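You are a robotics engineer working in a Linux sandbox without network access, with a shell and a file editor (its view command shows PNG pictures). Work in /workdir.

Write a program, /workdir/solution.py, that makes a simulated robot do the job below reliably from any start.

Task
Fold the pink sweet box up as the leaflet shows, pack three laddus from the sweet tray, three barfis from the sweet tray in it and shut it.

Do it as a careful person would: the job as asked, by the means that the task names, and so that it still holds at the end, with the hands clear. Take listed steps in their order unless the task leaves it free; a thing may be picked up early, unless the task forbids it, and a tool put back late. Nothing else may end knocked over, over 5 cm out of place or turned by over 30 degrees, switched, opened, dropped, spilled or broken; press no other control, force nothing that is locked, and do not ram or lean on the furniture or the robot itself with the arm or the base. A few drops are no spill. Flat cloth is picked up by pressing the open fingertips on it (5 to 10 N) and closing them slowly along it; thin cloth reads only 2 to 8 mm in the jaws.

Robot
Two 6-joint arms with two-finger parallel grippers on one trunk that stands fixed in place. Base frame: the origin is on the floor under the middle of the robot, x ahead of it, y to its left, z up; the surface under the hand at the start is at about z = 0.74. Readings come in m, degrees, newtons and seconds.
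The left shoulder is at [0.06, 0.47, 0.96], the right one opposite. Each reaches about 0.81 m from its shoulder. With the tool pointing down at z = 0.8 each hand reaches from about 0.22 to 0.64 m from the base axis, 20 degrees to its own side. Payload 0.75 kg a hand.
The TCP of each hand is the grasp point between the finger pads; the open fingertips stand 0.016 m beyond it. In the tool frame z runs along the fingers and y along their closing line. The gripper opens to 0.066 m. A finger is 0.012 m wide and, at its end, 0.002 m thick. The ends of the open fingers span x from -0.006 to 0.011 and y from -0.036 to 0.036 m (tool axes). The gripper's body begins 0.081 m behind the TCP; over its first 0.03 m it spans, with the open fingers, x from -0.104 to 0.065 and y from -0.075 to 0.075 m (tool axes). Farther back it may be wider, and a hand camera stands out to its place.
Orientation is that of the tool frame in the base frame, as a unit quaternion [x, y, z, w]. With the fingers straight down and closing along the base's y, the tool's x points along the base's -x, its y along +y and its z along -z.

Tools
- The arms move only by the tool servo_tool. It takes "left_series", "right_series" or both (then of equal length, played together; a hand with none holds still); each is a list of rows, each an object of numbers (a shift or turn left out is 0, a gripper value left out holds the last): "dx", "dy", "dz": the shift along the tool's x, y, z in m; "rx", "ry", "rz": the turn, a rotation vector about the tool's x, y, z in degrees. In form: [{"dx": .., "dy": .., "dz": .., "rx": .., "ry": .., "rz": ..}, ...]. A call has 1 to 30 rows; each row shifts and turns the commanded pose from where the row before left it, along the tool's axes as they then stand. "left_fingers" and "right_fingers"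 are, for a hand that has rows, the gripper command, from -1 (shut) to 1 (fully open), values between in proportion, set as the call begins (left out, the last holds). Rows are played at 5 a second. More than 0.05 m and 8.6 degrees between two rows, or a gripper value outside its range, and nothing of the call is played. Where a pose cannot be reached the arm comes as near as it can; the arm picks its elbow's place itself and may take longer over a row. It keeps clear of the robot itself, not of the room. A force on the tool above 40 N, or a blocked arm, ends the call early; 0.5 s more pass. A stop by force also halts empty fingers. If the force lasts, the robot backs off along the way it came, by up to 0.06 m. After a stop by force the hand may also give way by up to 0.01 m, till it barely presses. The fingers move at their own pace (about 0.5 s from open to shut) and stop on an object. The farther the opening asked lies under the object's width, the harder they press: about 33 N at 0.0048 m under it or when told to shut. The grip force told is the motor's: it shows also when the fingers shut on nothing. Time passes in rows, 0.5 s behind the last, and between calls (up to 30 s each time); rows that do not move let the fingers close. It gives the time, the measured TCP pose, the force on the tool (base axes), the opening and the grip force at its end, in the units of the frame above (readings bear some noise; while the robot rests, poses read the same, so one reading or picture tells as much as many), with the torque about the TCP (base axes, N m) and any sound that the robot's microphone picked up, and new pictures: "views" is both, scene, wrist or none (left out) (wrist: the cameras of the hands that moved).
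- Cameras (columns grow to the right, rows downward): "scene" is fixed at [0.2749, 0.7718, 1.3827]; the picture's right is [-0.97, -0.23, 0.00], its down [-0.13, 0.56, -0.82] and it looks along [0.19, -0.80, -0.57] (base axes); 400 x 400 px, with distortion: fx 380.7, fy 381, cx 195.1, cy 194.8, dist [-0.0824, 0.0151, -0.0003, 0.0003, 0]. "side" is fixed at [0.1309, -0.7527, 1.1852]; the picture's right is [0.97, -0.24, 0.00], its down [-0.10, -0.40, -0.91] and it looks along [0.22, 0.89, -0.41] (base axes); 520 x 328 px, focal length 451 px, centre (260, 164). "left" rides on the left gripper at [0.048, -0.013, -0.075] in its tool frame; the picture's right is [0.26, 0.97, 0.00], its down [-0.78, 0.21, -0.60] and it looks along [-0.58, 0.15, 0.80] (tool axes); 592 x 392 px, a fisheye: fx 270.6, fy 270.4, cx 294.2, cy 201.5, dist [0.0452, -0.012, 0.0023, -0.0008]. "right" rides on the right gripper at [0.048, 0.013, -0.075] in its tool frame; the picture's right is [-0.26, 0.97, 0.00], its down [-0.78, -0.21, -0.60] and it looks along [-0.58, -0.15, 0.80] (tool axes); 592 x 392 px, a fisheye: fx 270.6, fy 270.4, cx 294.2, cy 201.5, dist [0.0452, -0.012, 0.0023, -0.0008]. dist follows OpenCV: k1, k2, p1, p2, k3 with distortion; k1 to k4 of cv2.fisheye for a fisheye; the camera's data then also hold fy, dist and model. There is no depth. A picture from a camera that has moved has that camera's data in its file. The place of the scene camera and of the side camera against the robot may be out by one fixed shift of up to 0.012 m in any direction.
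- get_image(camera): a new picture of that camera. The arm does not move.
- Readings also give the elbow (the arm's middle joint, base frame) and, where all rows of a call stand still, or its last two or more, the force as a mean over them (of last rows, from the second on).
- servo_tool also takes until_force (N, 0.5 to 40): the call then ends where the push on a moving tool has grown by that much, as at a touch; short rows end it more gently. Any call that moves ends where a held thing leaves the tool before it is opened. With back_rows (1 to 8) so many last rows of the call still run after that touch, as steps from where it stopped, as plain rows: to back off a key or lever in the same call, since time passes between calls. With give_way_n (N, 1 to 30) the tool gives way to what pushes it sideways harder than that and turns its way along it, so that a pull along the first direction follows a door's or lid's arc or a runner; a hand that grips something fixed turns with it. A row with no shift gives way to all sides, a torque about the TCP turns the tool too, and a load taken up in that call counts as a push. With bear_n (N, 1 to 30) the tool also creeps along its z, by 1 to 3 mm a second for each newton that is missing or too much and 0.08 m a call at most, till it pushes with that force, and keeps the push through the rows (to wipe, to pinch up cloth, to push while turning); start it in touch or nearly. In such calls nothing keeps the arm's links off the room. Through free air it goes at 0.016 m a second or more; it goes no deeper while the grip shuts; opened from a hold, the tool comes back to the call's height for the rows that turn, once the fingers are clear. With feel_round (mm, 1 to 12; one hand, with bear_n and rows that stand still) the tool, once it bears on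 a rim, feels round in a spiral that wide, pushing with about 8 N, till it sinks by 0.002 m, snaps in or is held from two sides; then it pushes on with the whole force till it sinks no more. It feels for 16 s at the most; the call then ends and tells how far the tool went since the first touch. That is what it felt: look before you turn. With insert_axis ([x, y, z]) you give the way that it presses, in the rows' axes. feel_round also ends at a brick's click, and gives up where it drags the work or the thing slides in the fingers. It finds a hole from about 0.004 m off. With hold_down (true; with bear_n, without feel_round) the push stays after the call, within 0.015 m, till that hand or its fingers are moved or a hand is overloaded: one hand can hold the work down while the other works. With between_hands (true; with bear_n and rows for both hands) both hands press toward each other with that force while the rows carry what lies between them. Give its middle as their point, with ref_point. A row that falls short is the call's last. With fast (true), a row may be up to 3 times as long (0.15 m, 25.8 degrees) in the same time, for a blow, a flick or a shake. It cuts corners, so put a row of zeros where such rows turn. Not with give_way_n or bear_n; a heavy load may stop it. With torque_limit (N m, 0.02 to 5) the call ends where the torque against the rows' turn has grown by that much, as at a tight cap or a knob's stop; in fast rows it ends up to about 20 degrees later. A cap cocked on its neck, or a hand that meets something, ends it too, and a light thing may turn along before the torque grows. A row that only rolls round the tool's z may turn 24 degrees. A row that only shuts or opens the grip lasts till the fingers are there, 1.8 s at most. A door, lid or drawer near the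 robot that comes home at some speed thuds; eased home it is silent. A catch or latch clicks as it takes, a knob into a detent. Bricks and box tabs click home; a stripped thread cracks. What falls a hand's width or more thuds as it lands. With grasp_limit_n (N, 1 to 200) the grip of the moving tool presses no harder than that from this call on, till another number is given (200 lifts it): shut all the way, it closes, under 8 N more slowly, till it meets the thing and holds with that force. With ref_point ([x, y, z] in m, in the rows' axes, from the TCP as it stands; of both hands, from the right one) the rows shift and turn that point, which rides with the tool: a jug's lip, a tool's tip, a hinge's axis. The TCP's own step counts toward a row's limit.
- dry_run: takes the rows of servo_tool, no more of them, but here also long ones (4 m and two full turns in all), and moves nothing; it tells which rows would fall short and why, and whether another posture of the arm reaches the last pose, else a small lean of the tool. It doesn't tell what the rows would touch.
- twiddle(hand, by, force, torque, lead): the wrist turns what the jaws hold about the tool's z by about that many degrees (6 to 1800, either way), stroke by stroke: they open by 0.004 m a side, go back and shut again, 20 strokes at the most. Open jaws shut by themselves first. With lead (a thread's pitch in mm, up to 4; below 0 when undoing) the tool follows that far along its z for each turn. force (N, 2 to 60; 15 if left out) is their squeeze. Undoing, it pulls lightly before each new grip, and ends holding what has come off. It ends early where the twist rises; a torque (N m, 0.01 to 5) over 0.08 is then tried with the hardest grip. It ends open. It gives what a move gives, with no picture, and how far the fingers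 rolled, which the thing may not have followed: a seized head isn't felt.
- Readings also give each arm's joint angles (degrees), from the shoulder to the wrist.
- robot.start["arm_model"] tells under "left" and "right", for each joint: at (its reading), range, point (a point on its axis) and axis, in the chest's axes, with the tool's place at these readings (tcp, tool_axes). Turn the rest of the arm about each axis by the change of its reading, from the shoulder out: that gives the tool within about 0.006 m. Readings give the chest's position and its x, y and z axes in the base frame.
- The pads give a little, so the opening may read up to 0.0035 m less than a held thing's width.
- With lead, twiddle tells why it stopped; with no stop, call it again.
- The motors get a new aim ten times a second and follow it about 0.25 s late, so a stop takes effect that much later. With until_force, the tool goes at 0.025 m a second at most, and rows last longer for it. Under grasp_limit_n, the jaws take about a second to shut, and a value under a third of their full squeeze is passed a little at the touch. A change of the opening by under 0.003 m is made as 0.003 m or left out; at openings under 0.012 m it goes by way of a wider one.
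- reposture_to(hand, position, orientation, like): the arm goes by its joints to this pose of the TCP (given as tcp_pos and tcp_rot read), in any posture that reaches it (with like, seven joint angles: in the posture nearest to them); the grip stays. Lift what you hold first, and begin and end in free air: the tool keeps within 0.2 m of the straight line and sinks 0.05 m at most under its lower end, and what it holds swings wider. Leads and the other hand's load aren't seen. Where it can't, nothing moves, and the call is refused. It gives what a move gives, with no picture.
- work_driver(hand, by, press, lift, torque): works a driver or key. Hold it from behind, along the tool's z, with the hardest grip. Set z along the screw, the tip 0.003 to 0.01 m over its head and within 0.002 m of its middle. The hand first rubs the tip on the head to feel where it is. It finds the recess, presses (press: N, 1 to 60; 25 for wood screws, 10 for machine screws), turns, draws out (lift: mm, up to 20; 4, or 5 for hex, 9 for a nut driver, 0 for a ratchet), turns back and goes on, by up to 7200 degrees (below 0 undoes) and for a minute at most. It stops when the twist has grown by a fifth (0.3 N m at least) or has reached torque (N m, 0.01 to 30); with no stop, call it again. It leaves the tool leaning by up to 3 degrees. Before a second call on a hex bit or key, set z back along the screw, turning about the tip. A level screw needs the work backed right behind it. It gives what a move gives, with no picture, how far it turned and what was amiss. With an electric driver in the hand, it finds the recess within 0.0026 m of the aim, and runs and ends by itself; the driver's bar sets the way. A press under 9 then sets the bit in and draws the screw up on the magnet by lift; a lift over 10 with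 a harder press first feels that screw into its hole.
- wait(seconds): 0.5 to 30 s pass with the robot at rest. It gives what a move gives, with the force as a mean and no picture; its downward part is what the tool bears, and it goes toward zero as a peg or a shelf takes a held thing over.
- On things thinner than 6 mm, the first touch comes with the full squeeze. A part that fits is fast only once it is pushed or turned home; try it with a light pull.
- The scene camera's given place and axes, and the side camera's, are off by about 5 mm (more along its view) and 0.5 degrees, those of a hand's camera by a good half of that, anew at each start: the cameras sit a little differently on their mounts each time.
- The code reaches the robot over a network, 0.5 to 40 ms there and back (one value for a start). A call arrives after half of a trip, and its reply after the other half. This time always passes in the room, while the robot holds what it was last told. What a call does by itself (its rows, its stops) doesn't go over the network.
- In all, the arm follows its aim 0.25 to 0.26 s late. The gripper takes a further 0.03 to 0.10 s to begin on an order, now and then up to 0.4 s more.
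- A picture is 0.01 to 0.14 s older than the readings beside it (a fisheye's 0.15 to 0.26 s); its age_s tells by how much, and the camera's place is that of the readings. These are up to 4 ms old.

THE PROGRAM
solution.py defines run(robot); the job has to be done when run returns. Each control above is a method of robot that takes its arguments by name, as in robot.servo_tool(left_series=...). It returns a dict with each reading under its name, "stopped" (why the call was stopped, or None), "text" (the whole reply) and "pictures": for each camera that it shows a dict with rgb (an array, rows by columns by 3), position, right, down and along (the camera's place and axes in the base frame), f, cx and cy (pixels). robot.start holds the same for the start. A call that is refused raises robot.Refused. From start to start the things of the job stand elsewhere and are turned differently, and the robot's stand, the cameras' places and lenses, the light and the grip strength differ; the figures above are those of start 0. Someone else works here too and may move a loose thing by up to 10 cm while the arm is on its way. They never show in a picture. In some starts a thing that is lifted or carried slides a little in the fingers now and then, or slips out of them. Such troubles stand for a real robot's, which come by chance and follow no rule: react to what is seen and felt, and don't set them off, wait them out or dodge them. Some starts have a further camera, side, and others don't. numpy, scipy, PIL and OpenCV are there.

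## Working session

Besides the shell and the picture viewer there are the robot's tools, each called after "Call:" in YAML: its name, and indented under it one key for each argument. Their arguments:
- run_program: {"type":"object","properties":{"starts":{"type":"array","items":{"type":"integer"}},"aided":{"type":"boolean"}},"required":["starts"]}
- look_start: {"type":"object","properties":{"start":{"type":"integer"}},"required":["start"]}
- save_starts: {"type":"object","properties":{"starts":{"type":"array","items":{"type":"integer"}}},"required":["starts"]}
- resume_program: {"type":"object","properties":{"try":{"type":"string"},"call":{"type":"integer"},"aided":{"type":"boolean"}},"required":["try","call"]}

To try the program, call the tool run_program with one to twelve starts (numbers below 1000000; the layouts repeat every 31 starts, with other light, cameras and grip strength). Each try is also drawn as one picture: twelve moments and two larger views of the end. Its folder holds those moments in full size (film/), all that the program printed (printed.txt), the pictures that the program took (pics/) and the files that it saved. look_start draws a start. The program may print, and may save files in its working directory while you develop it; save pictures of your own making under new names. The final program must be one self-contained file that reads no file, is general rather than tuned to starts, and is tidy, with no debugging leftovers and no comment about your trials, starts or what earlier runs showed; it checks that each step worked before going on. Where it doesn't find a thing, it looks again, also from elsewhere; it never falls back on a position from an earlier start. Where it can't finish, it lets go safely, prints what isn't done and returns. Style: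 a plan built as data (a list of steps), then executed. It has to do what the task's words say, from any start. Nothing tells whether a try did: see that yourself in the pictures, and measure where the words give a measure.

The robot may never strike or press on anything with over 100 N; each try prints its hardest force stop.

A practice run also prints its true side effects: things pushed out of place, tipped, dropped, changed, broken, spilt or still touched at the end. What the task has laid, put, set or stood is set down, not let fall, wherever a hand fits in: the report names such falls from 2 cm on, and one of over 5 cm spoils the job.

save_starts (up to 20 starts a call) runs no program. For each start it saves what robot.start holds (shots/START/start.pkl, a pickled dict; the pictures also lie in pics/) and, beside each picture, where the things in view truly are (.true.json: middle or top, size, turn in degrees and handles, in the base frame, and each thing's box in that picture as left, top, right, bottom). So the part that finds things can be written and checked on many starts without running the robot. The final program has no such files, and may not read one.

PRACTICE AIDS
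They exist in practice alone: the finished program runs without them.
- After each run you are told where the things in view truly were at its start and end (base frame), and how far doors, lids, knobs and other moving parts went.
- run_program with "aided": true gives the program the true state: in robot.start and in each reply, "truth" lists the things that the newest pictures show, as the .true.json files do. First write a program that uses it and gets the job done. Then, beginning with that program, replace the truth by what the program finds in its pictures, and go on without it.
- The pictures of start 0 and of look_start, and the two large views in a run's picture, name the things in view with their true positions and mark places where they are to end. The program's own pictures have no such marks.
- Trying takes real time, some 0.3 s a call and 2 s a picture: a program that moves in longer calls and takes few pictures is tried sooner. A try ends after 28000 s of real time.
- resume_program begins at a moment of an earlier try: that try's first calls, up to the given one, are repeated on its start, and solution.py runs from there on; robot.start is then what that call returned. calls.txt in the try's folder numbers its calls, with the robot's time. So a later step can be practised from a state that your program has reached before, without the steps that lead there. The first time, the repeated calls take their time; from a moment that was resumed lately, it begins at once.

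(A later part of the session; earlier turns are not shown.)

```bash
cd /workdir && ls src && wc -l src/*.py && cat src/i_packing.py
```

```text
a_geometry.py
b_arm.py
c_shapes.py
d_vision.py
e_motion.py
f_looking.py
g_shifting.py
h_folding.py
i_packing.py
j_plan.py
  132 src/a_geometry.py
  121 src/b_arm.py
  142 src/c_shapes.py
  315 src/d_vision.py
  231 src/e_motion.py
  176 src/f_looking.py
  143 src/g_shifting.py
  490 src/h_folding.py
  217 src/i_packing.py
  138 src/j_plan.py
 2105 total
# ----------------------------------------------------------------------- the tray and the sweets

TRAY_LEFT_LIMIT, TRAY_LIFT = -0.10, 0.014
TRAY_POSTS = ((0.33, -0.15, 1.05), (0.28, -0.02, 1.08), (0.42, -0.24, 1.05))
RIM_SPOTS = [(x, y) for x in (-82, 82) for y in (-37, 37)] + [(0, -122), (0, 122)]
SLOTS = {'laddu': [mm(x, 30) for x in (-49, 49, 0)], 'barfi': [mm(x, -14) for x in (-49, 49, 0)]}
SWEET_WIDTH, SWEET_LEAN, SWEET_GRIP = 0.036, 18, 3
OVER_RIM, TRAVEL_HEIGHT = 0.013, 0.057
Grasp = namedtuple('Grasp', 'sweet spin height opening')


def tray_views(job):
    for eye in TRAY_POSTS:
        target = np.array([0.42, -0.14, TABLE]) if job.tray is None else job.tray[:3, 3]
        approach(job, job.right, job.local(aimed(eye, target, 0)), WIDE_OPEN)
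        job.right.watching = True
        yield job.right.view()


def find_tray(job):
    for view in tray_views(job):
        pose = fit_tray(view, job.tray)
        if pose is not None:
            job.tray = pose
            return
    raise Trouble('the tray is not to be seen')


def turned_like(pose, other):
    """The same pose of the tray, or that turned half round, whichever is nearer to the other."""
    return on_table(*pose[:2, 3], yaw_of(other) + wrap(yaw_of(pose) - yaw_of(other), 180))


def tray_route(job, goal):
    return [job.tray, *line(job.tray, turned_like(goal, job.tray), 0.008, 2.5)]


def shift_tray(job, goal):
    """Draws the tray to the goal by its rim, which it lifts a little so that nothing rattles."""
    hand, route = job.right, tray_route(job, goal)
    grips = [at(leaning(flip + (90 if x else 0)), mm(x, y, 7.5), tip())
             for (x, y), flip in product(RIM_SPOTS, (0, 180))]
    stages = (*route[::3], route[-1])
    grip = max(grips, key=lambda pose: room(hand.name, [place @ pose for place in stages]))
    hand.point = tip()
    hand.swing(job.local(shifted(job.tray @ grip, UP * 0.07)), opening=0.034, look=True)
    seen = fit_tray(hand.view(), job.tray)
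    if seen is None or not is_near(turned_like(seen, job.tray), job.tray, 0.025, 8):
        raise Trouble('the tray is not where it was')
    job.tray = turned_like(seen, job.tray)
    if job.tray_home is None:
        job.tray_home = job.tray
    pose = job.local(job.tray @ grip)
    hand.through([shifted(pose, UP * 0.035)], free=True)
    hand.through([pose], free=True)
    hand.grip(0.001, 0.008)
    route = tray_route(job, goal)
    path = [job.local(place @ grip) for place in route]
    hand.through([*(shifted(pose, UP * TRAY_LIFT) for pose in path), path[-1]], 0.012)
    job.tray = route[-1]
    hand.let_go(0.025, 0.07)


def tray_is_aside(job):
    find_tray(job)
    return TRAY.points(job.tray, {})[:, 1].max() < TRAY_LEFT_LIMIT + 0.008


def put_tray_aside(job):
    find_tray(job)
    if TRAY.points(job.tray, {})[:, 1].max() > TRAY_LEFT_LIMIT:
        x, y = job.tray[:2, 3]
        shift_tray(job, on_table(np.clip(x, 0.415, 0.44), min(y, TRAY_LEFT_LIMIT - 0.098), 90))


def tray_is_home(job):
    if job.tray_home is None:
        return True
    find_tray(job)
    return is_near(job.tray, turned_like(job.tray_home, job.tray), 0.02, 10)


def put_tray_back(job):
    """Pushes the box off the tray's place, if it stands on it, and slides the tray there."""
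    if tray_is_home(job):
        return
    inspect(job)
    x, y, _ = np.concatenate([TRAY.points(job.local(pose), {})
                              for pose in tray_route(job, job.tray_home)]).T
    overlap = y[np.abs(x) < 0.11].max(initial=-1) + 0.085
    if overlap > 0 and job.angles['inner'] > 70:
        stop_front(job, job.right)
        job.right.through([shifted(job.right.goal(), Y * overlap)], 0.006)
        job.box = job.box @ frame(origin=Y * overlap)
        job.right.through([shifted(job.right.goal(), mm(0, -20, 60))])
        inspect(job)
    shift_tray(job, job.tray_home)


def is_in_box(job, sweet):
    return (np.abs(job.local(sweet.pose)[:2, 3]) < INSIDE + 0.008).all()


def count_packed(job, kind):
    """Looks into the box and counts the sweets of this kind."""
    hand = job.right
    hand.point = tip()
    hover(job, hand, hand.at(leaning(90, 0, -SWEET_LEAN), mm(0, -25, 135)), WIDE_OPEN)
    hand.watching, view = True, hand.view()
    sweets = [sweet for each in KINDS for sweet in find_sweets(view, each) if is_in_box(job, sweet)]
    job.packed = [(sweet.kind, job.local(sweet.pose)[:2, 3]) for sweet in sweets]
    return sum(sweet.kind == kind for sweet in sweets)


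def free_slot(job, kind):
    taken = np.array([place for _, place in job.packed] + [(1, 1)])
    spare = list(grid((-0.05, 0.05), (-0.02, 0.034), step=0.006))
    return max(SLOTS[kind] + SLOTS['barfi'] + SLOTS['laddu'] + spare,
               key=lambda slot: min(length(taken - slot).min(), 0.039))


def hand_on(grasp):
    """The hand's pose on a sweet, in the sweet's frame; the hand leans back from its own x."""
    middle = KINDS[grasp.sweet.kind].height / 2
    axes = rotation(UP * (grasp.spin - 90)) @ leaning(90, 0, -SWEET_LEAN)
    return at(axes, UP * middle + axes[:, 2] * (middle - grasp.height) / cos(SWEET_LEAN), tip())


def choose_grasp(job, sweets, kind):
    """The sweet and the way to take it that leave the fingers most room, with little turning."""
    fixed = [BOX.points(job.box, job.angles), put(job.tray, TRAY_RIM)]
    bodies = [put(sweet.pose, KINDS[sweet.kind].body) for sweet in sweets]
    swept = {opening: np.concatenate([HAND_BODY] + [
        finger_surface(finger, width)
        for finger, width in product((-1, 1), np.linspace(SWEET_WIDTH, opening, 4))])
        for opening in (0.056, 0.046)}
    spins, costs = range(0, 360, 90 if kind == 'barfi' else 15), []
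    for index, sweet in enumerate(sweets):
        if sweet.kind != kind:
            continue
        obstacles = cKDTree(np.concatenate(fixed + bodies[:index] + bodies[index + 1:]))
        for spin, height, opening in product(spins, (KINDS[kind].grip, OVER_RIM), swept):
            grasp = Grasp(sweet, spin, height, opening)
            pose = sweet.pose @ hand_on(grasp)
            gaps = obstacles.query(put(pose, swept[opening]), distance_upper_bound=0.015)[0]
            turn = wrap(yaw_of(sweet.pose) + spin - yaw_of(job.box) - 90)
            costs.append((20 / (min(gaps.min() / MM, 15) + 1) - min(room('right', [pose]), 3)
                          + abs(turn) / 90 + 1.5 * (height == OVER_RIM) + (opening < 0.05), grasp))
    return min(costs, key=lambda entry: entry[0])[1]


def grip_gently(hand):
    """Closes the fingers on a sweet; they rise while they drag on the tray. Returns by how much."""
    for lift in np.arange(0, 0.007, 0.002):
        hand.stay(6, opening=0, grasp_limit_n=SWEET_GRIP)
        if hand.reading('opening') < SWEET_WIDTH + 0.002:
            hand.check_hold(SWEET_WIDTH / 2)
            return lift
        hand.rise(0.002)
    raise Trouble('the fingers do not close on the sweet')


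def take_sweet(job, kind):
    """Takes a sweet that is not yet packed; returns the hand's pose on it, with its x along Y."""
    hand = job.right
    for view in tray_views(job):
        sweets = [sweet for each in KINDS for sweet in find_sweets(view, each)
                  if not is_in_box(job, sweet)]
        if any(sweet.kind == kind for sweet in sweets):
            break
    else:
        raise Trouble(f'no {kind} is to be seen')
    tray = fit_tray(view, job.tray)
    if tray is not None:
        job.tray = tray
    grasp = choose_grasp(job, sweets, kind)
    place = grasp.sweet.pose
    hand.point = tip()
    hand.swing(job.local(shifted(place @ hand_on(grasp), UP * 0.06)), opening=0.056, look=True)
    seen, share = fit_sweet(hand.view(), kind, place[:3, 3])
    step = gap(place, seen.pose)
    if share < 0.5 or length(step[:2]) > 0.015:
        raise Trouble(f'the {kind} is not where it was')
    turn = wrap(step[5], 90) if kind == 'barfi' else 0
    pose = job.local(shifted(place @ frame(rotation(UP * turn)), step[:3]) @ hand_on(grasp))
    hand.through([shifted(pose, UP * 0.04)], 0.012, opening=grasp.opening, free=True)
    hand.through([pose], 0.012, free=True)
    return shifted(hand_on(grasp._replace(spin=90)), UP * grip_gently(hand))


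def set_down(hand, pose, width):
    above = pose.copy()
    above[2, 3] = hand.goal()[2, 3]
    hand.through([above, pose], holding=True)
    hand.stay(3, opening=width + 0.009)
    hand.rise(0.07)


def pack(job, kind):
    """Carries a sweet into the box; if anything is amiss on the way, it goes back to the tray."""
    hand = job.right
    grasp = take_sweet(job, kind)
    width, source = hand.reading('opening'), job.box @ hand.goal()
    place = shifted(grasp, np.r_[free_slot(job, kind), CARD])
    try:
        hand.through([shifted(hand.goal(), UP * (TRAVEL_HEIGHT - TRAY_FLOOR)),
                      shifted(place, UP * (TRAVEL_HEIGHT - CARD))],
                     0.018, free=True, holding=True, look=True)
        hand.check_hold(0.7 * width)
        sight_box(job, hand)
        set_down(hand, place, width)
    except Trouble:
        if abs(hand.reading('opening') - width) < 0.006:
            hand.move([hand.pose()])
            hand.rise(job.local(source)[2, 3] + TRAVEL_HEIGHT - TRAY_FLOOR - hand.pose()[2, 3])
            set_down(hand, job.local(source), width)
        raise
```

```bash
cd /workdir && cat src/b_arm.py src/e_motion.py
```

```text
# -------------------------------------------------------------------------------------- the arms

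SHOULDER = {'left': np.array([0.06, 0.47, 0.96]), 'right': np.array([0.06, -0.47, 0.96])}
JOINT_AXES = (UP, Y, Y, UP, Y, UP)
LINKS = np.array([[0, 0, 0], [0.0595, 0, 0.3], [0, 0, 0.2], [0, 0, 0.1], [0, 0, 0.105],
                  [0, 0, 0.095]])
UPPER_ARM, FOREARM, HAND = np.hypot(0.0595, 0.3), 0.3, 0.2
ELBOW_SET = np.arctan2(0.0595, 0.3)
JOINT_LOW = np.radians([-170, -102, 26, -167, 15, -167])
JOINT_HIGH = np.radians([170, 68, 175, 167, 116, 167])
MOTOR_LOW = np.radians([-174, -103, 22, -174, -104, -174])
MOTOR_HIGH = np.radians([174, 69.5, 177, 174, 125, 174])
DEAD_BAND = np.radians([0.05, 0.72, 0.40, 0.18, 0.2, 0.18])
STIFFNESS = np.array([68, 350, 380, 60, 90, 10.0])
SAG_PER_TORQUE = np.radians([0, 0.17, 0.08, 0.65, 0.8, 0])
LINK_MASSES = np.array([0, 0.8, 0.35, 0.4, 0.1, 0.7])
WIDE_OPEN = 0.066

# What the hands keep clear of: the robot's platform and the leaflet that leans at the far side.
PLATFORM_EDGE, PLATFORM_TOP = 0.18, 0.835
LEAFLET_FOOT, LEAFLET_LEAN = 0.625, 20
HAND_BODY = np.r_[grid((-0.045, 0.03), (-0.075, 0.075), (-0.12, -0.081), step=0.02),
                  grid((-0.125, -0.045), (-0.025, 0.025), (-0.15, -0.087), step=0.02),
                  grid((0.03, 0.065), (-0.03, 0.03), (-0.11, -0.07), step=0.02),
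                  grid((-0.035, 0.035), (-0.04, 0.04), (-0.22, -0.12), step=0.03),
                  grid((-0.015, 0.015), (-0.02, 0.02), (-0.08, -0.01), step=0.03)]


def chain(arm, joints):
    """The tool's pose, and each joint's axis and place."""
    axes, place, joint_axes, places = np.eye(3), SHOULDER[arm], [], []
    for axis, link, angle in zip(JOINT_AXES, LINKS, np.degrees(joints)):
        joint_axes.append(axes @ axis)
        places.append(place)
        axes = axes @ rotation(axis * angle)
        place = place + axes @ link
    return frame(axes, place), np.array(joint_axes), np.array(places)


def tool_pose(arm, joints):
    return chain(arm, joints)[0]


def joints_for(arm, pose):
    wrist = pose[:3, 3] - HAND * pose[:3, 2] - SHOULDER[arm]
    waist = np.arctan2(wrist[1], wrist[0])
    bend = np.arccos(np.clip((wrist @ wrist - UPPER_ARM ** 2 - FOREARM ** 2)
                             / (2 * UPPER_ARM * FOREARM), -1, 1))
    shoulder = (np.arctan2(length(wrist[:2]), wrist[2]) - ELBOW_SET
                - np.arctan2(FOREARM * np.sin(bend), UPPER_ARM + FOREARM * np.cos(bend)))
    elbow = bend + ELBOW_SET
    forearm = rotation(UP * np.degrees(waist)) @ rotation(Y * np.degrees(shoulder + elbow))
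    rest = forearm.T @ pose[:3, :3]
    return np.array([waist, shoulder, elbow, np.arctan2(rest[1, 2], rest[0, 2]),
                     np.arccos(np.clip(rest[2, 2], -1, 1)), np.arctan2(rest[2, 1], -rest[2, 0])])


def sag(arm, joints):
    """How far the joints give under the arm's own weight."""
    pose, axes, places = chain(arm, joints)
    middles = np.r_[(places[:-1] + places[1:]) / 2, [put(pose, [-0.01, 0, -0.11])]]
    weights = np.outer(LINK_MASSES, -9.81 * UP)
    torques = [np.cross(middles[j:] - places[j], weights[j:]).sum(0) @ axes[j] for j in range(6)]
    return SAG_PER_TORQUE * torques


def joint_path(arm, start, end):
    """Tool poses, a row apart, on the straight way between two postures."""
    count = 1
    while True:
        poses = [tool_pose(arm, joints) for joints in np.linspace(start, end, count + 1)]
        steps = np.array([gap(*pair) for pair in zip(poses, poses[1:])])
        excess = max(length(steps[:, :3]).max() / 0.035, length(steps[:, 3:]).max() / 7.5,
                     np.degrees(np.abs(end - start).max()) / count / 12)
        if excess <= 1:
            return poses[1:]
        count = int(np.ceil(count * excess))


def room(arm, poses):
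    """What a path leaves to spare at joints and obstacles: the least of degrees and millimetres."""
    joints = np.array([joints_for(arm, pose) for pose in poses])
    jump = np.abs(np.diff(joints, axis=0)).max(initial=0)
    x, _, z = np.concatenate([put(pose, HAND_BODY) for pose in poses]).T
    platform = np.maximum(x - PLATFORM_EDGE, z - PLATFORM_TOP).min()
    leaflet = ((LEAFLET_FOOT - x) * cos(LEAFLET_LEAN) + (z - TABLE) * sin(LEAFLET_LEAN)).min()
    spare = min((joints - JOINT_LOW).min(), (JOINT_HIGH - joints).min(), np.pi / 2 - jump)
    return min(np.degrees(spare), min(platform, leaflet) / MM - 12)


def arms_apart(left_pose, right_pose):
    """The least distance between the two hands and forearms."""
    clouds = []
    for arm, pose in (('left', left_pose), ('right', right_pose)):
        places = chain(arm, joints_for(arm, pose))[2]
        girth = 0.035 * np.r_[np.eye(3), -np.eye(3)]
        forearm = np.linspace(places[2], places[4], 12)[:, None] + girth
        clouds.append(np.r_[put(pose, HAND_BODY), forearm.reshape(-1, 3)])
    return cKDTree(clouds[0]).query(clouds[1])[0].min()


def tip(finger=0, opening=0.0):
    """The end of the finger on the tool's -y or +y side, or the middle between both (0)."""
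    return np.array([0.0035, finger * opening / 2, 0.014])


def low_corner(axes, finger=0, opening=0.0):
    """The point of a fingertip that meets a level surface first."""
    return tip(finger, opening) + X * np.clip(-30 * axes[2, 0], -1, 1) * 0.004


def finger_thickness(height):
    return 0.003 + 0.39 * height


def finger_surface(finger, opening):
    height = np.arange(0, 0.075, 0.002)
    edges = (-0.0015 - 0.40 * height, 0.0035 - 0.06 * height, 0.0085 + 0.28 * height)
    faces = (0 * height, finger_thickness(height))
    return np.concatenate([np.c_[x, finger * (opening / 2 + y), 0.014 - height]
                           for x, y in product(edges, faces)])
# ---------------------------------------------------------------------------------------- moving

ROWS_PER_CALL = 30
FULL_GRIP = 200
DOWN = leaning(180)
OPEN_HAND = np.r_[HAND_BODY, finger_surface(-1, WIDE_OPEN)[::3], finger_surface(1, WIDE_OPEN)[::3]]
Move = namedtuple('Move', 'path opening push', defaults=(None, None))


def as_rows(commands):
    steps = [gap(np.eye(4), inverse(start) @ end) for start, end in zip(commands, commands[1:])]
    return [dict(zip(('dx', 'dy', 'dz', 'rx', 'ry', 'rz'), map(float, step))) for step in steps]


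def harmless_stop(reply, holding):
    """The row after which a call ended for no reason that matters; None if it ran to its end."""
    for name, why in reply.items():
        if 'out of reach' in name:
            short = re.search(r'row (\d+).*take that pose.*by ([\d.]+) m and ([\d.]+) deg', why)
            if not short or float(short[2]) > 0.004 or float(short[3]) > 6:
                raise Trouble('a pose is out of reach')
            return int(short[1])
    if reply['stopped']:
        loose = re.search(r'row (\d+).*held thing', reply['stopped'])
        if holding or not loose:
            raise Trouble(reply['stopped'])
        return int(loose[1])
    return None


class Hand:
    """One arm. The poses and forces that it takes and gives are in the box's frame."""

    def __init__(self, job, name):
        self.job, self.name, self.sign = job, name, SIGN[name]
        self.offsets, self.mount = np.zeros(6), np.eye(4)
        self.point, self.bias, self.watching = tip(), np.zeros(6), False
        self.settle()

    def settle(self):
        """Aims at where the arm is now, with no push."""
        read = joints_for(self.name, self.read_pose())
        self.command = tool_pose(self.name, read - sag(self.name, read))
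        self.aim, self.push = read + self.offsets, NO_PUSH
        self.lead, self.give = np.zeros((2, 6))

    def renew(self, command):
        """Gives the robot a commanded pose outright, since a stop makes it drop both arms' ones."""
        self.job.call('reposture_to', hand=self.name, position=command[:3, 3].tolist(),
                      orientation=Rotation.from_matrix(command[:3, :3]).as_quat().tolist(),
                      like=list(self.reading('joint angles')))

    def start_afresh(self):
        """Drops any push; returns whether the robot's commanded pose is known exactly now."""
        self.settle()
        try:
            self.renew(self.command)
        except self.job.robot.Refused:
            self.command = self.read_pose()
            return False
        return True

    def reading(self, name):
        return self.job.reply[f'{self.name}_{name}']

    def read_pose(self):
        axes = Rotation.from_quat(self.reading('tcp_rot')).as_matrix()
        return frame(axes, self.reading('tcp_pos'))

    def joints(self):
        return joints_for(self.name, self.read_pose()) + self.offsets

    def pose(self):
        return self.job.local(tool_pose(self.name, self.joints()))

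    def goal(self):
        return self.job.local(tool_pose(self.name, self.aim))

    def miss(self):
        return put(self.pose(), self.point) - put(self.goal(), self.point)

    def at(self, axes, place):
        return at(axes, place, self.point)

    def told_mount(self):
        return inverse(self.read_pose()) @ camera_pose(self.job.reply['pictures'][self.name])

    def view(self):
        tool, picture = tool_pose(self.name, self.joints()), self.job.reply['pictures'][self.name]
        fingers = [put(tool, finger_surface(finger, self.reading('opening'))) for finger in (-1, 1)]
        return View(picture, tool @ self.told_mount() @ self.mount, fingers)

    def pushes(self, move):
        """The force for each pose of a move; a single force is built up along the way."""
        last = self.push @ self.job.box[:3, :3]
        push = last if move.push is None else np.asarray(move.push, float)
        return push if push.ndim == 2 else np.linspace(last, push, len(move.path) + 1)[1:]

    def commands(self, path, pushes):
        """Poses that lead the soft joints by what their sag, their friction and the push take."""
        commands = [self.command]
        for pose, push in zip(path, pushes):
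            pose, self.push = self.job.box @ pose, self.job.box[:3, :3] @ push
            joints = joints_for(self.name, pose)
            _, axes, places = chain(self.name, joints)
            give = (np.cross(put(pose, self.point) - places, self.push) * axes).sum(1) / STIFFNESS
            self.lead = np.clip(self.lead + 8 * (joints - self.aim) + 3 * (give - self.give),
                                -DEAD_BAND, DEAD_BAND)
            self.aim, self.give = joints, give
            asked = joints - self.offsets + self.lead + self.bias + give - sag(self.name, joints)
            asked = np.clip(asked, MOTOR_LOW, MOTOR_HIGH)
            commands += line(commands[-1], tool_pose(self.name, asked), 0.045, 8.2)
        self.command, self.watching = commands[-1], False
        return commands

    def straight(self, poses, step=0.01):
        path = [self.goal()]
        for pose in poses:
            path += line(path[-1], pose, step, 6, self.point)
        return path[1:]

    def by_joints(self, pose):
        """A way to the pose on which the joints turn evenly; it goes round the box if need be."""
        job, start, ways = self.job, self.goal(), []
        detours = [(np.zeros(3), UP * 0.05, UP * 0.1, -end[:3, 2] * 0.07) for end in (start, pose)]
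        for out, into in sorted(product(*detours), key=lambda shifts: length(shifts).sum()):
            stops = [shifted(start, out)] * int(out.any()) + [shifted(pose, into)] * int(into.any())
            if stops and room(self.name, [job.box @ stop for stop in stops]) < 0:
                continue
            joints = [joints_for(self.name, job.box @ stop) for stop in (start, *stops, pose)]
            path = [job.local(step) for leg in zip(joints, joints[1:])
                    for step in joint_path(self.name, *leg)]
            gaps = BOX.distances(job.angles, np.array([put(step, OPEN_HAND)
                                                       for step in (start, *path)])).min(1)
            ways.append((gaps.min() - min(gaps[0], gaps[-1], 0.03), path))
            if ways[-1][0] > -0.003:
                break
        return max(ways, key=lambda way: way[0])[1]

    def move(self, path, opening=None, push=None, **options):
        self.job.play({self: Move(path, opening, push)}, **options)

    def through(self, poses, step=0.01, **options):
        self.move(self.straight(poses, step), **options)

    def swing(self, pose, **options):
        self.move(self.by_joints(pose), free=True, **options)

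    def stay(self, rows, **options):
        self.move([self.goal()] * rows, **options)

    def rise(self, height):
        if length(self.push) > 8:
            self.stay(2, push=NO_PUSH)
        self.through([shifted(self.goal(), UP * height)], 0.02, push=NO_PUSH)

    def let_go(self, opening, back):
        """Opens the fingers and draws them back along their length."""
        self.stay(2, opening=opening, push=NO_PUSH)
        self.through([self.goal() @ frame(origin=-UP * back)], 0.02)

    def grip(self, least, most):
        self.stay(4, opening=0, grasp_limit_n=FULL_GRIP)
        self.check_hold(least, most)

    def is_busy(self):
        """Whether the hand presses on the box or pinches it."""
        pinches = self.reading('grip_force') > 8 and self.reading('opening') > 0.001
        return pinches or length(self.push) > 8

    def check_hold(self, least, most=WIDE_OPEN):
        if not least <= self.reading('opening') <= most:
            raise Trouble(f'the {self.name} hand does not hold what it should')


class Job:
    """The robot, and what is known of the things on the table."""

    def __init__(self, robot):
        self.robot, self.reply = robot, robot.start
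        self.box, self.angles = on_table(0, 0, 0), dict(FLAT)
        self.tray = self.tray_home = None
        self.packed, self.sightings, self.sounds, self.in_step = [], [], '', False
        self.hands = {name: Hand(self, name) for name in SIGN}
        self.left, self.right = self.hands.values()

    def local(self, pose):
        return inverse(self.box) @ pose

    def panel(self, name, **angles):
        return BOX.frames({**self.angles, **angles})[name]

    def call(self, control, **arguments):
        self.reply = getattr(self.robot, control)(**arguments)
        self.sounds += str(self.reply.get('heard') or '')

    def wait(self, seconds):
        self.call('wait', seconds=seconds)

    def play(self, moves, free=False, look=False, holding=False, **options):
        """Plays the moves of one or both hands together.

        free: they end in free air, so that what they miss by can be made up for from now on.
        look: the hands come to rest and take pictures. holding: a lost hold is trouble.
        """
        in_step = self.in_step or all([hand.start_afresh() for hand in self.hands.values()])
        self.in_step = False
        series = {hand: hand.commands(move.path, hand.pushes(move)) for hand, move in moves.items()}
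        count, done = max(map(len, series.values())) - 1 + (2 if look else 0), 0
        for hand, move in moves.items():
            series[hand] += [hand.command] * (count + 1 - len(series[hand]))
            if move.opening is not None:
                fingers = np.clip(2 * move.opening / WIDE_OPEN - 1, -1, 1)
                options[f'{hand.name}_fingers'] = float(fingers)
        while done < count:
            last = min(done + ROWS_PER_CALL, count)
            rows = {f'{hand.name}_series': as_rows(series[hand][done:last + 1]) for hand in moves}
            views = {'views': 'wrist'} if look and last == count else {}
            self.call('servo_tool', **rows, **views, **options)
            row = harmless_stop(self.reply, holding)
            if row is not None:
                last = done + max(row, 1)
                for hand in self.hands.values():
                    hand.renew(series[hand][last] if hand in series else hand.command)
            done = last
        if look and row is not None:
            self.call('servo_tool', views='wrist',
                      **{f'{hand.name}_series': as_rows([hand.command] * 3) for hand in moves})
        self.in_step = in_step
        for hand in moves if free else ():
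            hand.bias = np.clip(hand.bias + 0.5 * (hand.aim - hand.joints()), -0.03, 0.03)
```

```bash
cd /workdir && cat src/a_geometry.py src/j_plan.py && cat ed.py stub
```

```text
"""Folds the pink sweet box, packs three laddus and three barfis in it and shuts it.

Lengths are in metres and angles in degrees, but joint angles are in radians and places on the
blank in millimetres. The box's frame lies on the table under the middle of its base, with X to
the right and Y toward the lid. Poses are 4 x 4 matrices.
"""
import re
from collections import namedtuple
from itertools import product

import cv2
import numpy as np
from scipy.optimize import least_squares
from scipy.spatial import cKDTree
from scipy.spatial.transform import Rotation

MM = 0.001
X, Y, UP = np.eye(3)
NO_PUSH = np.zeros(3)
TABLE = 0.74


class Trouble(Exception):
    """A step cannot go on as planned."""


# ------------------------------------------------------------------------------------- geometry

def sin(degrees):
    return np.sin(np.radians(degrees))


def cos(degrees):
    return np.cos(np.radians(degrees))


def mm(*values):
    return np.array(values, float) * MM


def length(vectors):
    return np.linalg.norm(vectors, axis=-1)


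def unit(vectors):
    vectors = np.asarray(vectors, float)
    return vectors / (length(vectors)[..., None] + 1e-12)


def ramp(value, low, high):
    return np.clip((value - low) / (high - low), 0, 1)


def wrap(degrees, period=360):
    return (degrees + period / 2) % period - period / 2


def rotation(vector):
    """The rotation matrix of a rotation vector in degrees."""
    return cv2.Rodrigues(np.radians(vector, dtype=float))[0]


def frame(axes=np.eye(3), origin=(0, 0, 0)):
    pose = np.eye(4)
    pose[:3, :3], pose[:3, 3] = axes, origin
    return pose


def inverse(pose):
    return frame(pose[:3, :3].T, -pose[:3, :3].T @ pose[:3, 3])


def put(pose, points):
    return np.asarray(points, float) @ pose[:3, :3].T + pose[:3, 3]


def at(axes, place, point):
    """The pose with these axes that has its own `point` at `place`."""
    return frame(axes, place - axes @ point)


def shifted(pose, shift):
    return frame(origin=shift) @ pose


def about(centre, axis, degrees):
    return at(rotation(axis * degrees), centre, centre)


def on_table(x, y, yaw):
    return frame(rotation(UP * yaw), (x, y, TABLE))


def yaw_of(pose):
    return np.degrees(np.arctan2(pose[1, 0], pose[0, 0]))


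def gap(start, end):
    """The shift and the rotation vector that lead from one pose to another."""
    turn = cv2.Rodrigues(end[:3, :3] @ start[:3, :3].T)[0].ravel()
    return np.r_[end[:3, 3] - start[:3, 3], np.degrees(turn)]


def is_near(pose, other, distance, degrees):
    step = gap(pose, other)
    return length(step[:3]) <= distance and length(step[3:]) <= degrees


def line(start, end, step, turn_step, point=np.zeros(3)):
    """Poses after `start` up to `end`, on which `point` goes straight."""
    first, last, turn = put(start, point), put(end, point), gap(start, end)[3:]
    count = max(1, int(np.ceil(max(length(last - first) / step, length(turn) / turn_step))))
    return [at(rotation(turn * part) @ start[:3, :3], first + (last - first) * part, point)
            for part in np.arange(1, count + 1) / count]


def tool_axes(z, x):
    z = unit(z)
    x = unit(x - z * (z @ x))
    return np.c_[x, np.cross(z, x), z]


def leaning(spin, lean_x=0, lean_y=0):
    """Axes of a hand whose x runs at `spin` from X and which leans so far toward X and Y."""
    slope = np.tan(np.radians([lean_x, lean_y]))
    return tool_axes(-np.r_[slope, 1], np.array([cos(spin), sin(spin), 0]))


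def grid(*spans, step):
    """Points that fill a block; each span is (low, high)."""
    ticks = [np.linspace(low, high, int((high - low) / step) + 2) for low, high in spans]
    return np.array(list(product(*ticks)))
# -------------------------------------------------------------------------------------- the plan

# Where the box has to lie for each stage, so that both arms reach it.
SIDES_SITE = on_table(0.343, 0.10, -90)
CREASE_SITE = on_table(0.334, 0.113, -18)
FRONT_SITE = on_table(0.338, 0.115, -21)
WALL_SITE = on_table(0.39, 0.05, -26)
LID_SITE = on_table(0.31, 0.08, -90)
PACKING_SITE = on_table(0.33, 0.05, 5)
TRIES = 4

# A step brings the box to its site, acts, measures the creases that are then in doubt, and checks.
Step = namedtuple('Step', 'name site action arguments check doubts', defaults=((),))


def folding(name, site, action, arguments, wanted, doubts=()):
    """A step after which each crease in `wanted` must be folded between (least, most)."""
    def check(job):
        return all(least <= job.angles[crease] <= most for crease, (least, most) in wanted.items())

    alone = [{crease: (-50 if 'ear' in crease else 0, 110)} for crease in wanted
             if not any(crease in doubt for doubt in doubts)]
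    return Step(name, site, action, arguments, check, (*alone, *doubts))


def surveyed(rounds):
    return lambda job: len({sighting.round for sighting in job.sightings}) >= rounds


def holds(kind, count):
    return lambda job: count_packed(job, kind) >= count


def side_step(side, *arguments):
    return folding(f'fold up the {side} side', SIDES_SITE, fold_side, (side, *arguments),
                   {f'{side} side': (62, 100)},
                   [{f'{side} {end} ear': (-30, 0)} for end in ('front', 'back')])


def ear_step(side, end, *arguments):
    return folding(f'fold in the {side} {end} ear', SIDES_SITE, fold_ear, (side, end, *arguments),
                   {f'{side} {end} ear': (68, 110)}, [{f'{side} side': (50, 100)}])


ROLL_STAGES = [{'front': (10, 90), 'top': (0, 80), 'inner': (0, 100)},
               {'front': (10, 55), 'top': (0, 60), 'inner': (0, 20)}]
LID_STAGES = [{'back': (35, 88), 'lid': (30, 93), 'tuck': (45, 87)},
              {'back': (30, 88)}, {'lid': (25, 93)}, {'tuck': (25, 87)}]
BACK_EARS = [{f'{side} back ear': (30, 110)} for side in SIGN]
TRAY_BACK = Step('put the tray back', None, put_tray_back, (), tray_is_home)
PLAN = [
    Step('find the blank', None, survey, (), surveyed(1)),
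    Step('put the tray aside', None, put_tray_aside, (), tray_is_aside),
    Step('lay the blank ready', SIDES_SITE, survey, (), surveyed(2)),
    side_step('left', (45, 0), (-90, 28, 0)),
    side_step('right', (-52, 0), (-90, -26, 0)),
    ear_step('right', 'front', (-39, 49), (-83, -22, 2), (15, 15), (15, 1), 84, 38),
    ear_step('right', 'back', (-38, -33), (-40, -22, 2), (23, -4), (28, 2), 72, 34),
    ear_step('left', 'front', (40, 25), (-150, 21, 8), (-14, 14), (-14, 4), 83, 38),
    ear_step('left', 'back', (40, -21), (-140, 16, -9), (-15, -1), (-23, 10), 66, 34),
    *(folding(f'square the {side} side', SIDES_SITE, square_side, (side,),
              {f'{side} side': (77, 100)}) for side in SIGN),
    folding('crease the front wall', CREASE_SITE, crease_front, (), {'front': (9, 60)}),
    Step('fold up the front wall and roll it in', FRONT_SITE, fold_front, (WALL_SITE,),
         front_is_locked, ROLL_STAGES + BACK_EARS),
    folding('fold up the back wall', WALL_SITE, fold_back, (),
            {'back': (28, 70)}, [{'lid': (0, 45)}, *BACK_EARS]),
    folding("fold the lid's flaps", LID_SITE, fold_flaps, (),
            {'left wing': (80, 120), 'right wing': (80, 120), 'tuck': (30, 90)},
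            [{'back': (25, 70)}, {'lid': (20, 70)}]),
    *(Step(f'pack {kind} number {count}', PACKING_SITE, pack, (kind,), holds(kind, count))
      for kind in KINDS for count in (1, 2, 3)),
    folding('shut the box', PACKING_SITE, shut_lid, (),
            {'back': (78, 110), 'lid': (82, 120), 'tuck': (45, 120)}, LID_STAGES),
    TRAY_BACK,
]


def stand_back(job):
    """Lets go of everything and draws both hands up out of the work."""
    for hand in job.hands.values():
        for _ in range(2):
            try:
                hand.move([hand.pose()] * 2, push=[NO_PUSH] * 2)
                if hand.pose()[2, 3] < 0.2:
                    opening = hand.reading('opening')
                    wider = np.clip(opening + 0.012, 0.05, WIDE_OPEN)
                    hand.let_go(wider if opening > 0.0008 else 0, 0.06)
                break
            except (Trouble, job.robot.Refused):
                continue


def attempt(job, action, *arguments):
    """Runs an action; on trouble the hands stand back and the trouble is returned."""
    try:
        action(job, *arguments)
    except (Trouble, job.robot.Refused, ValueError, LookupError) as trouble:
        stand_back(job)
        return trouble
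    return None


def perform(job, step):
    if step.site is not None:
        bring(job, step.site)
    step.action(job, *step.arguments)


def verify(job, step, troubled):
    if job.sightings and (step.doubts or troubled):
        inspect(job, step.doubts)
    if not step.check(job):
        raise Trouble('it does not look right afterwards')


def carry_out(job, step):
    """Tries a step till its check holds; returns what stood in the way, or None."""
    for _ in range(TRIES):
        trouble = attempt(job, perform, step)
        fault = attempt(job, verify, step, trouble is not None)
        if fault is None:
            return None
    return trouble or fault


def run(robot):
    job = Job(robot)
    for index, step in enumerate(PLAN):
        trouble = carry_out(job, step)
        if trouble is not None:
            undone = PLAN[index:]
            if step is not TRAY_BACK and carry_out(job, TRAY_BACK) is None:
                undone.remove(TRAY_BACK)
            print(f'Could not {step.name}: {trouble}.')
            print('Not done:', '; '.join(later.name for later in undone))
            return
    print('The box is folded, packed and shut.')
import glob
def sub(f,*pairs):
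    f=glob.glob('/workdir/src/'+f+'*')[0]; s=open(f).read()
    for a,b in zip(pairs[::2],pairs[1::2]):
        assert s.count(a)==1,(f,a,s.count(a)); s=s.replace(a,b)
    open(f,'w').write(s)
def redef(f,name,new):
    """replaces a top-level def"""
    import re
    f=glob.glob('/workdir/src/'+f+'*')[0]; s=open(f).read()
    m=re.search(r'^def %s\(.*?(?=^\S|\Z)'%name,s,re.S|re.M); assert m,name
    body=m.group(0); tail=body[len(body.rstrip('\n')):]
    open(f,'w').write(s[:m.start()]+new.strip('\n')+(tail if new.strip() else '')+s[m.end():])
#!/bin/bash
cd /workdir; ./build
cat > solution.py <<E
import sys; sys.path.insert(0,'/workdir')
import dev
def run(robot): dev.main(robot,$1)
E
```

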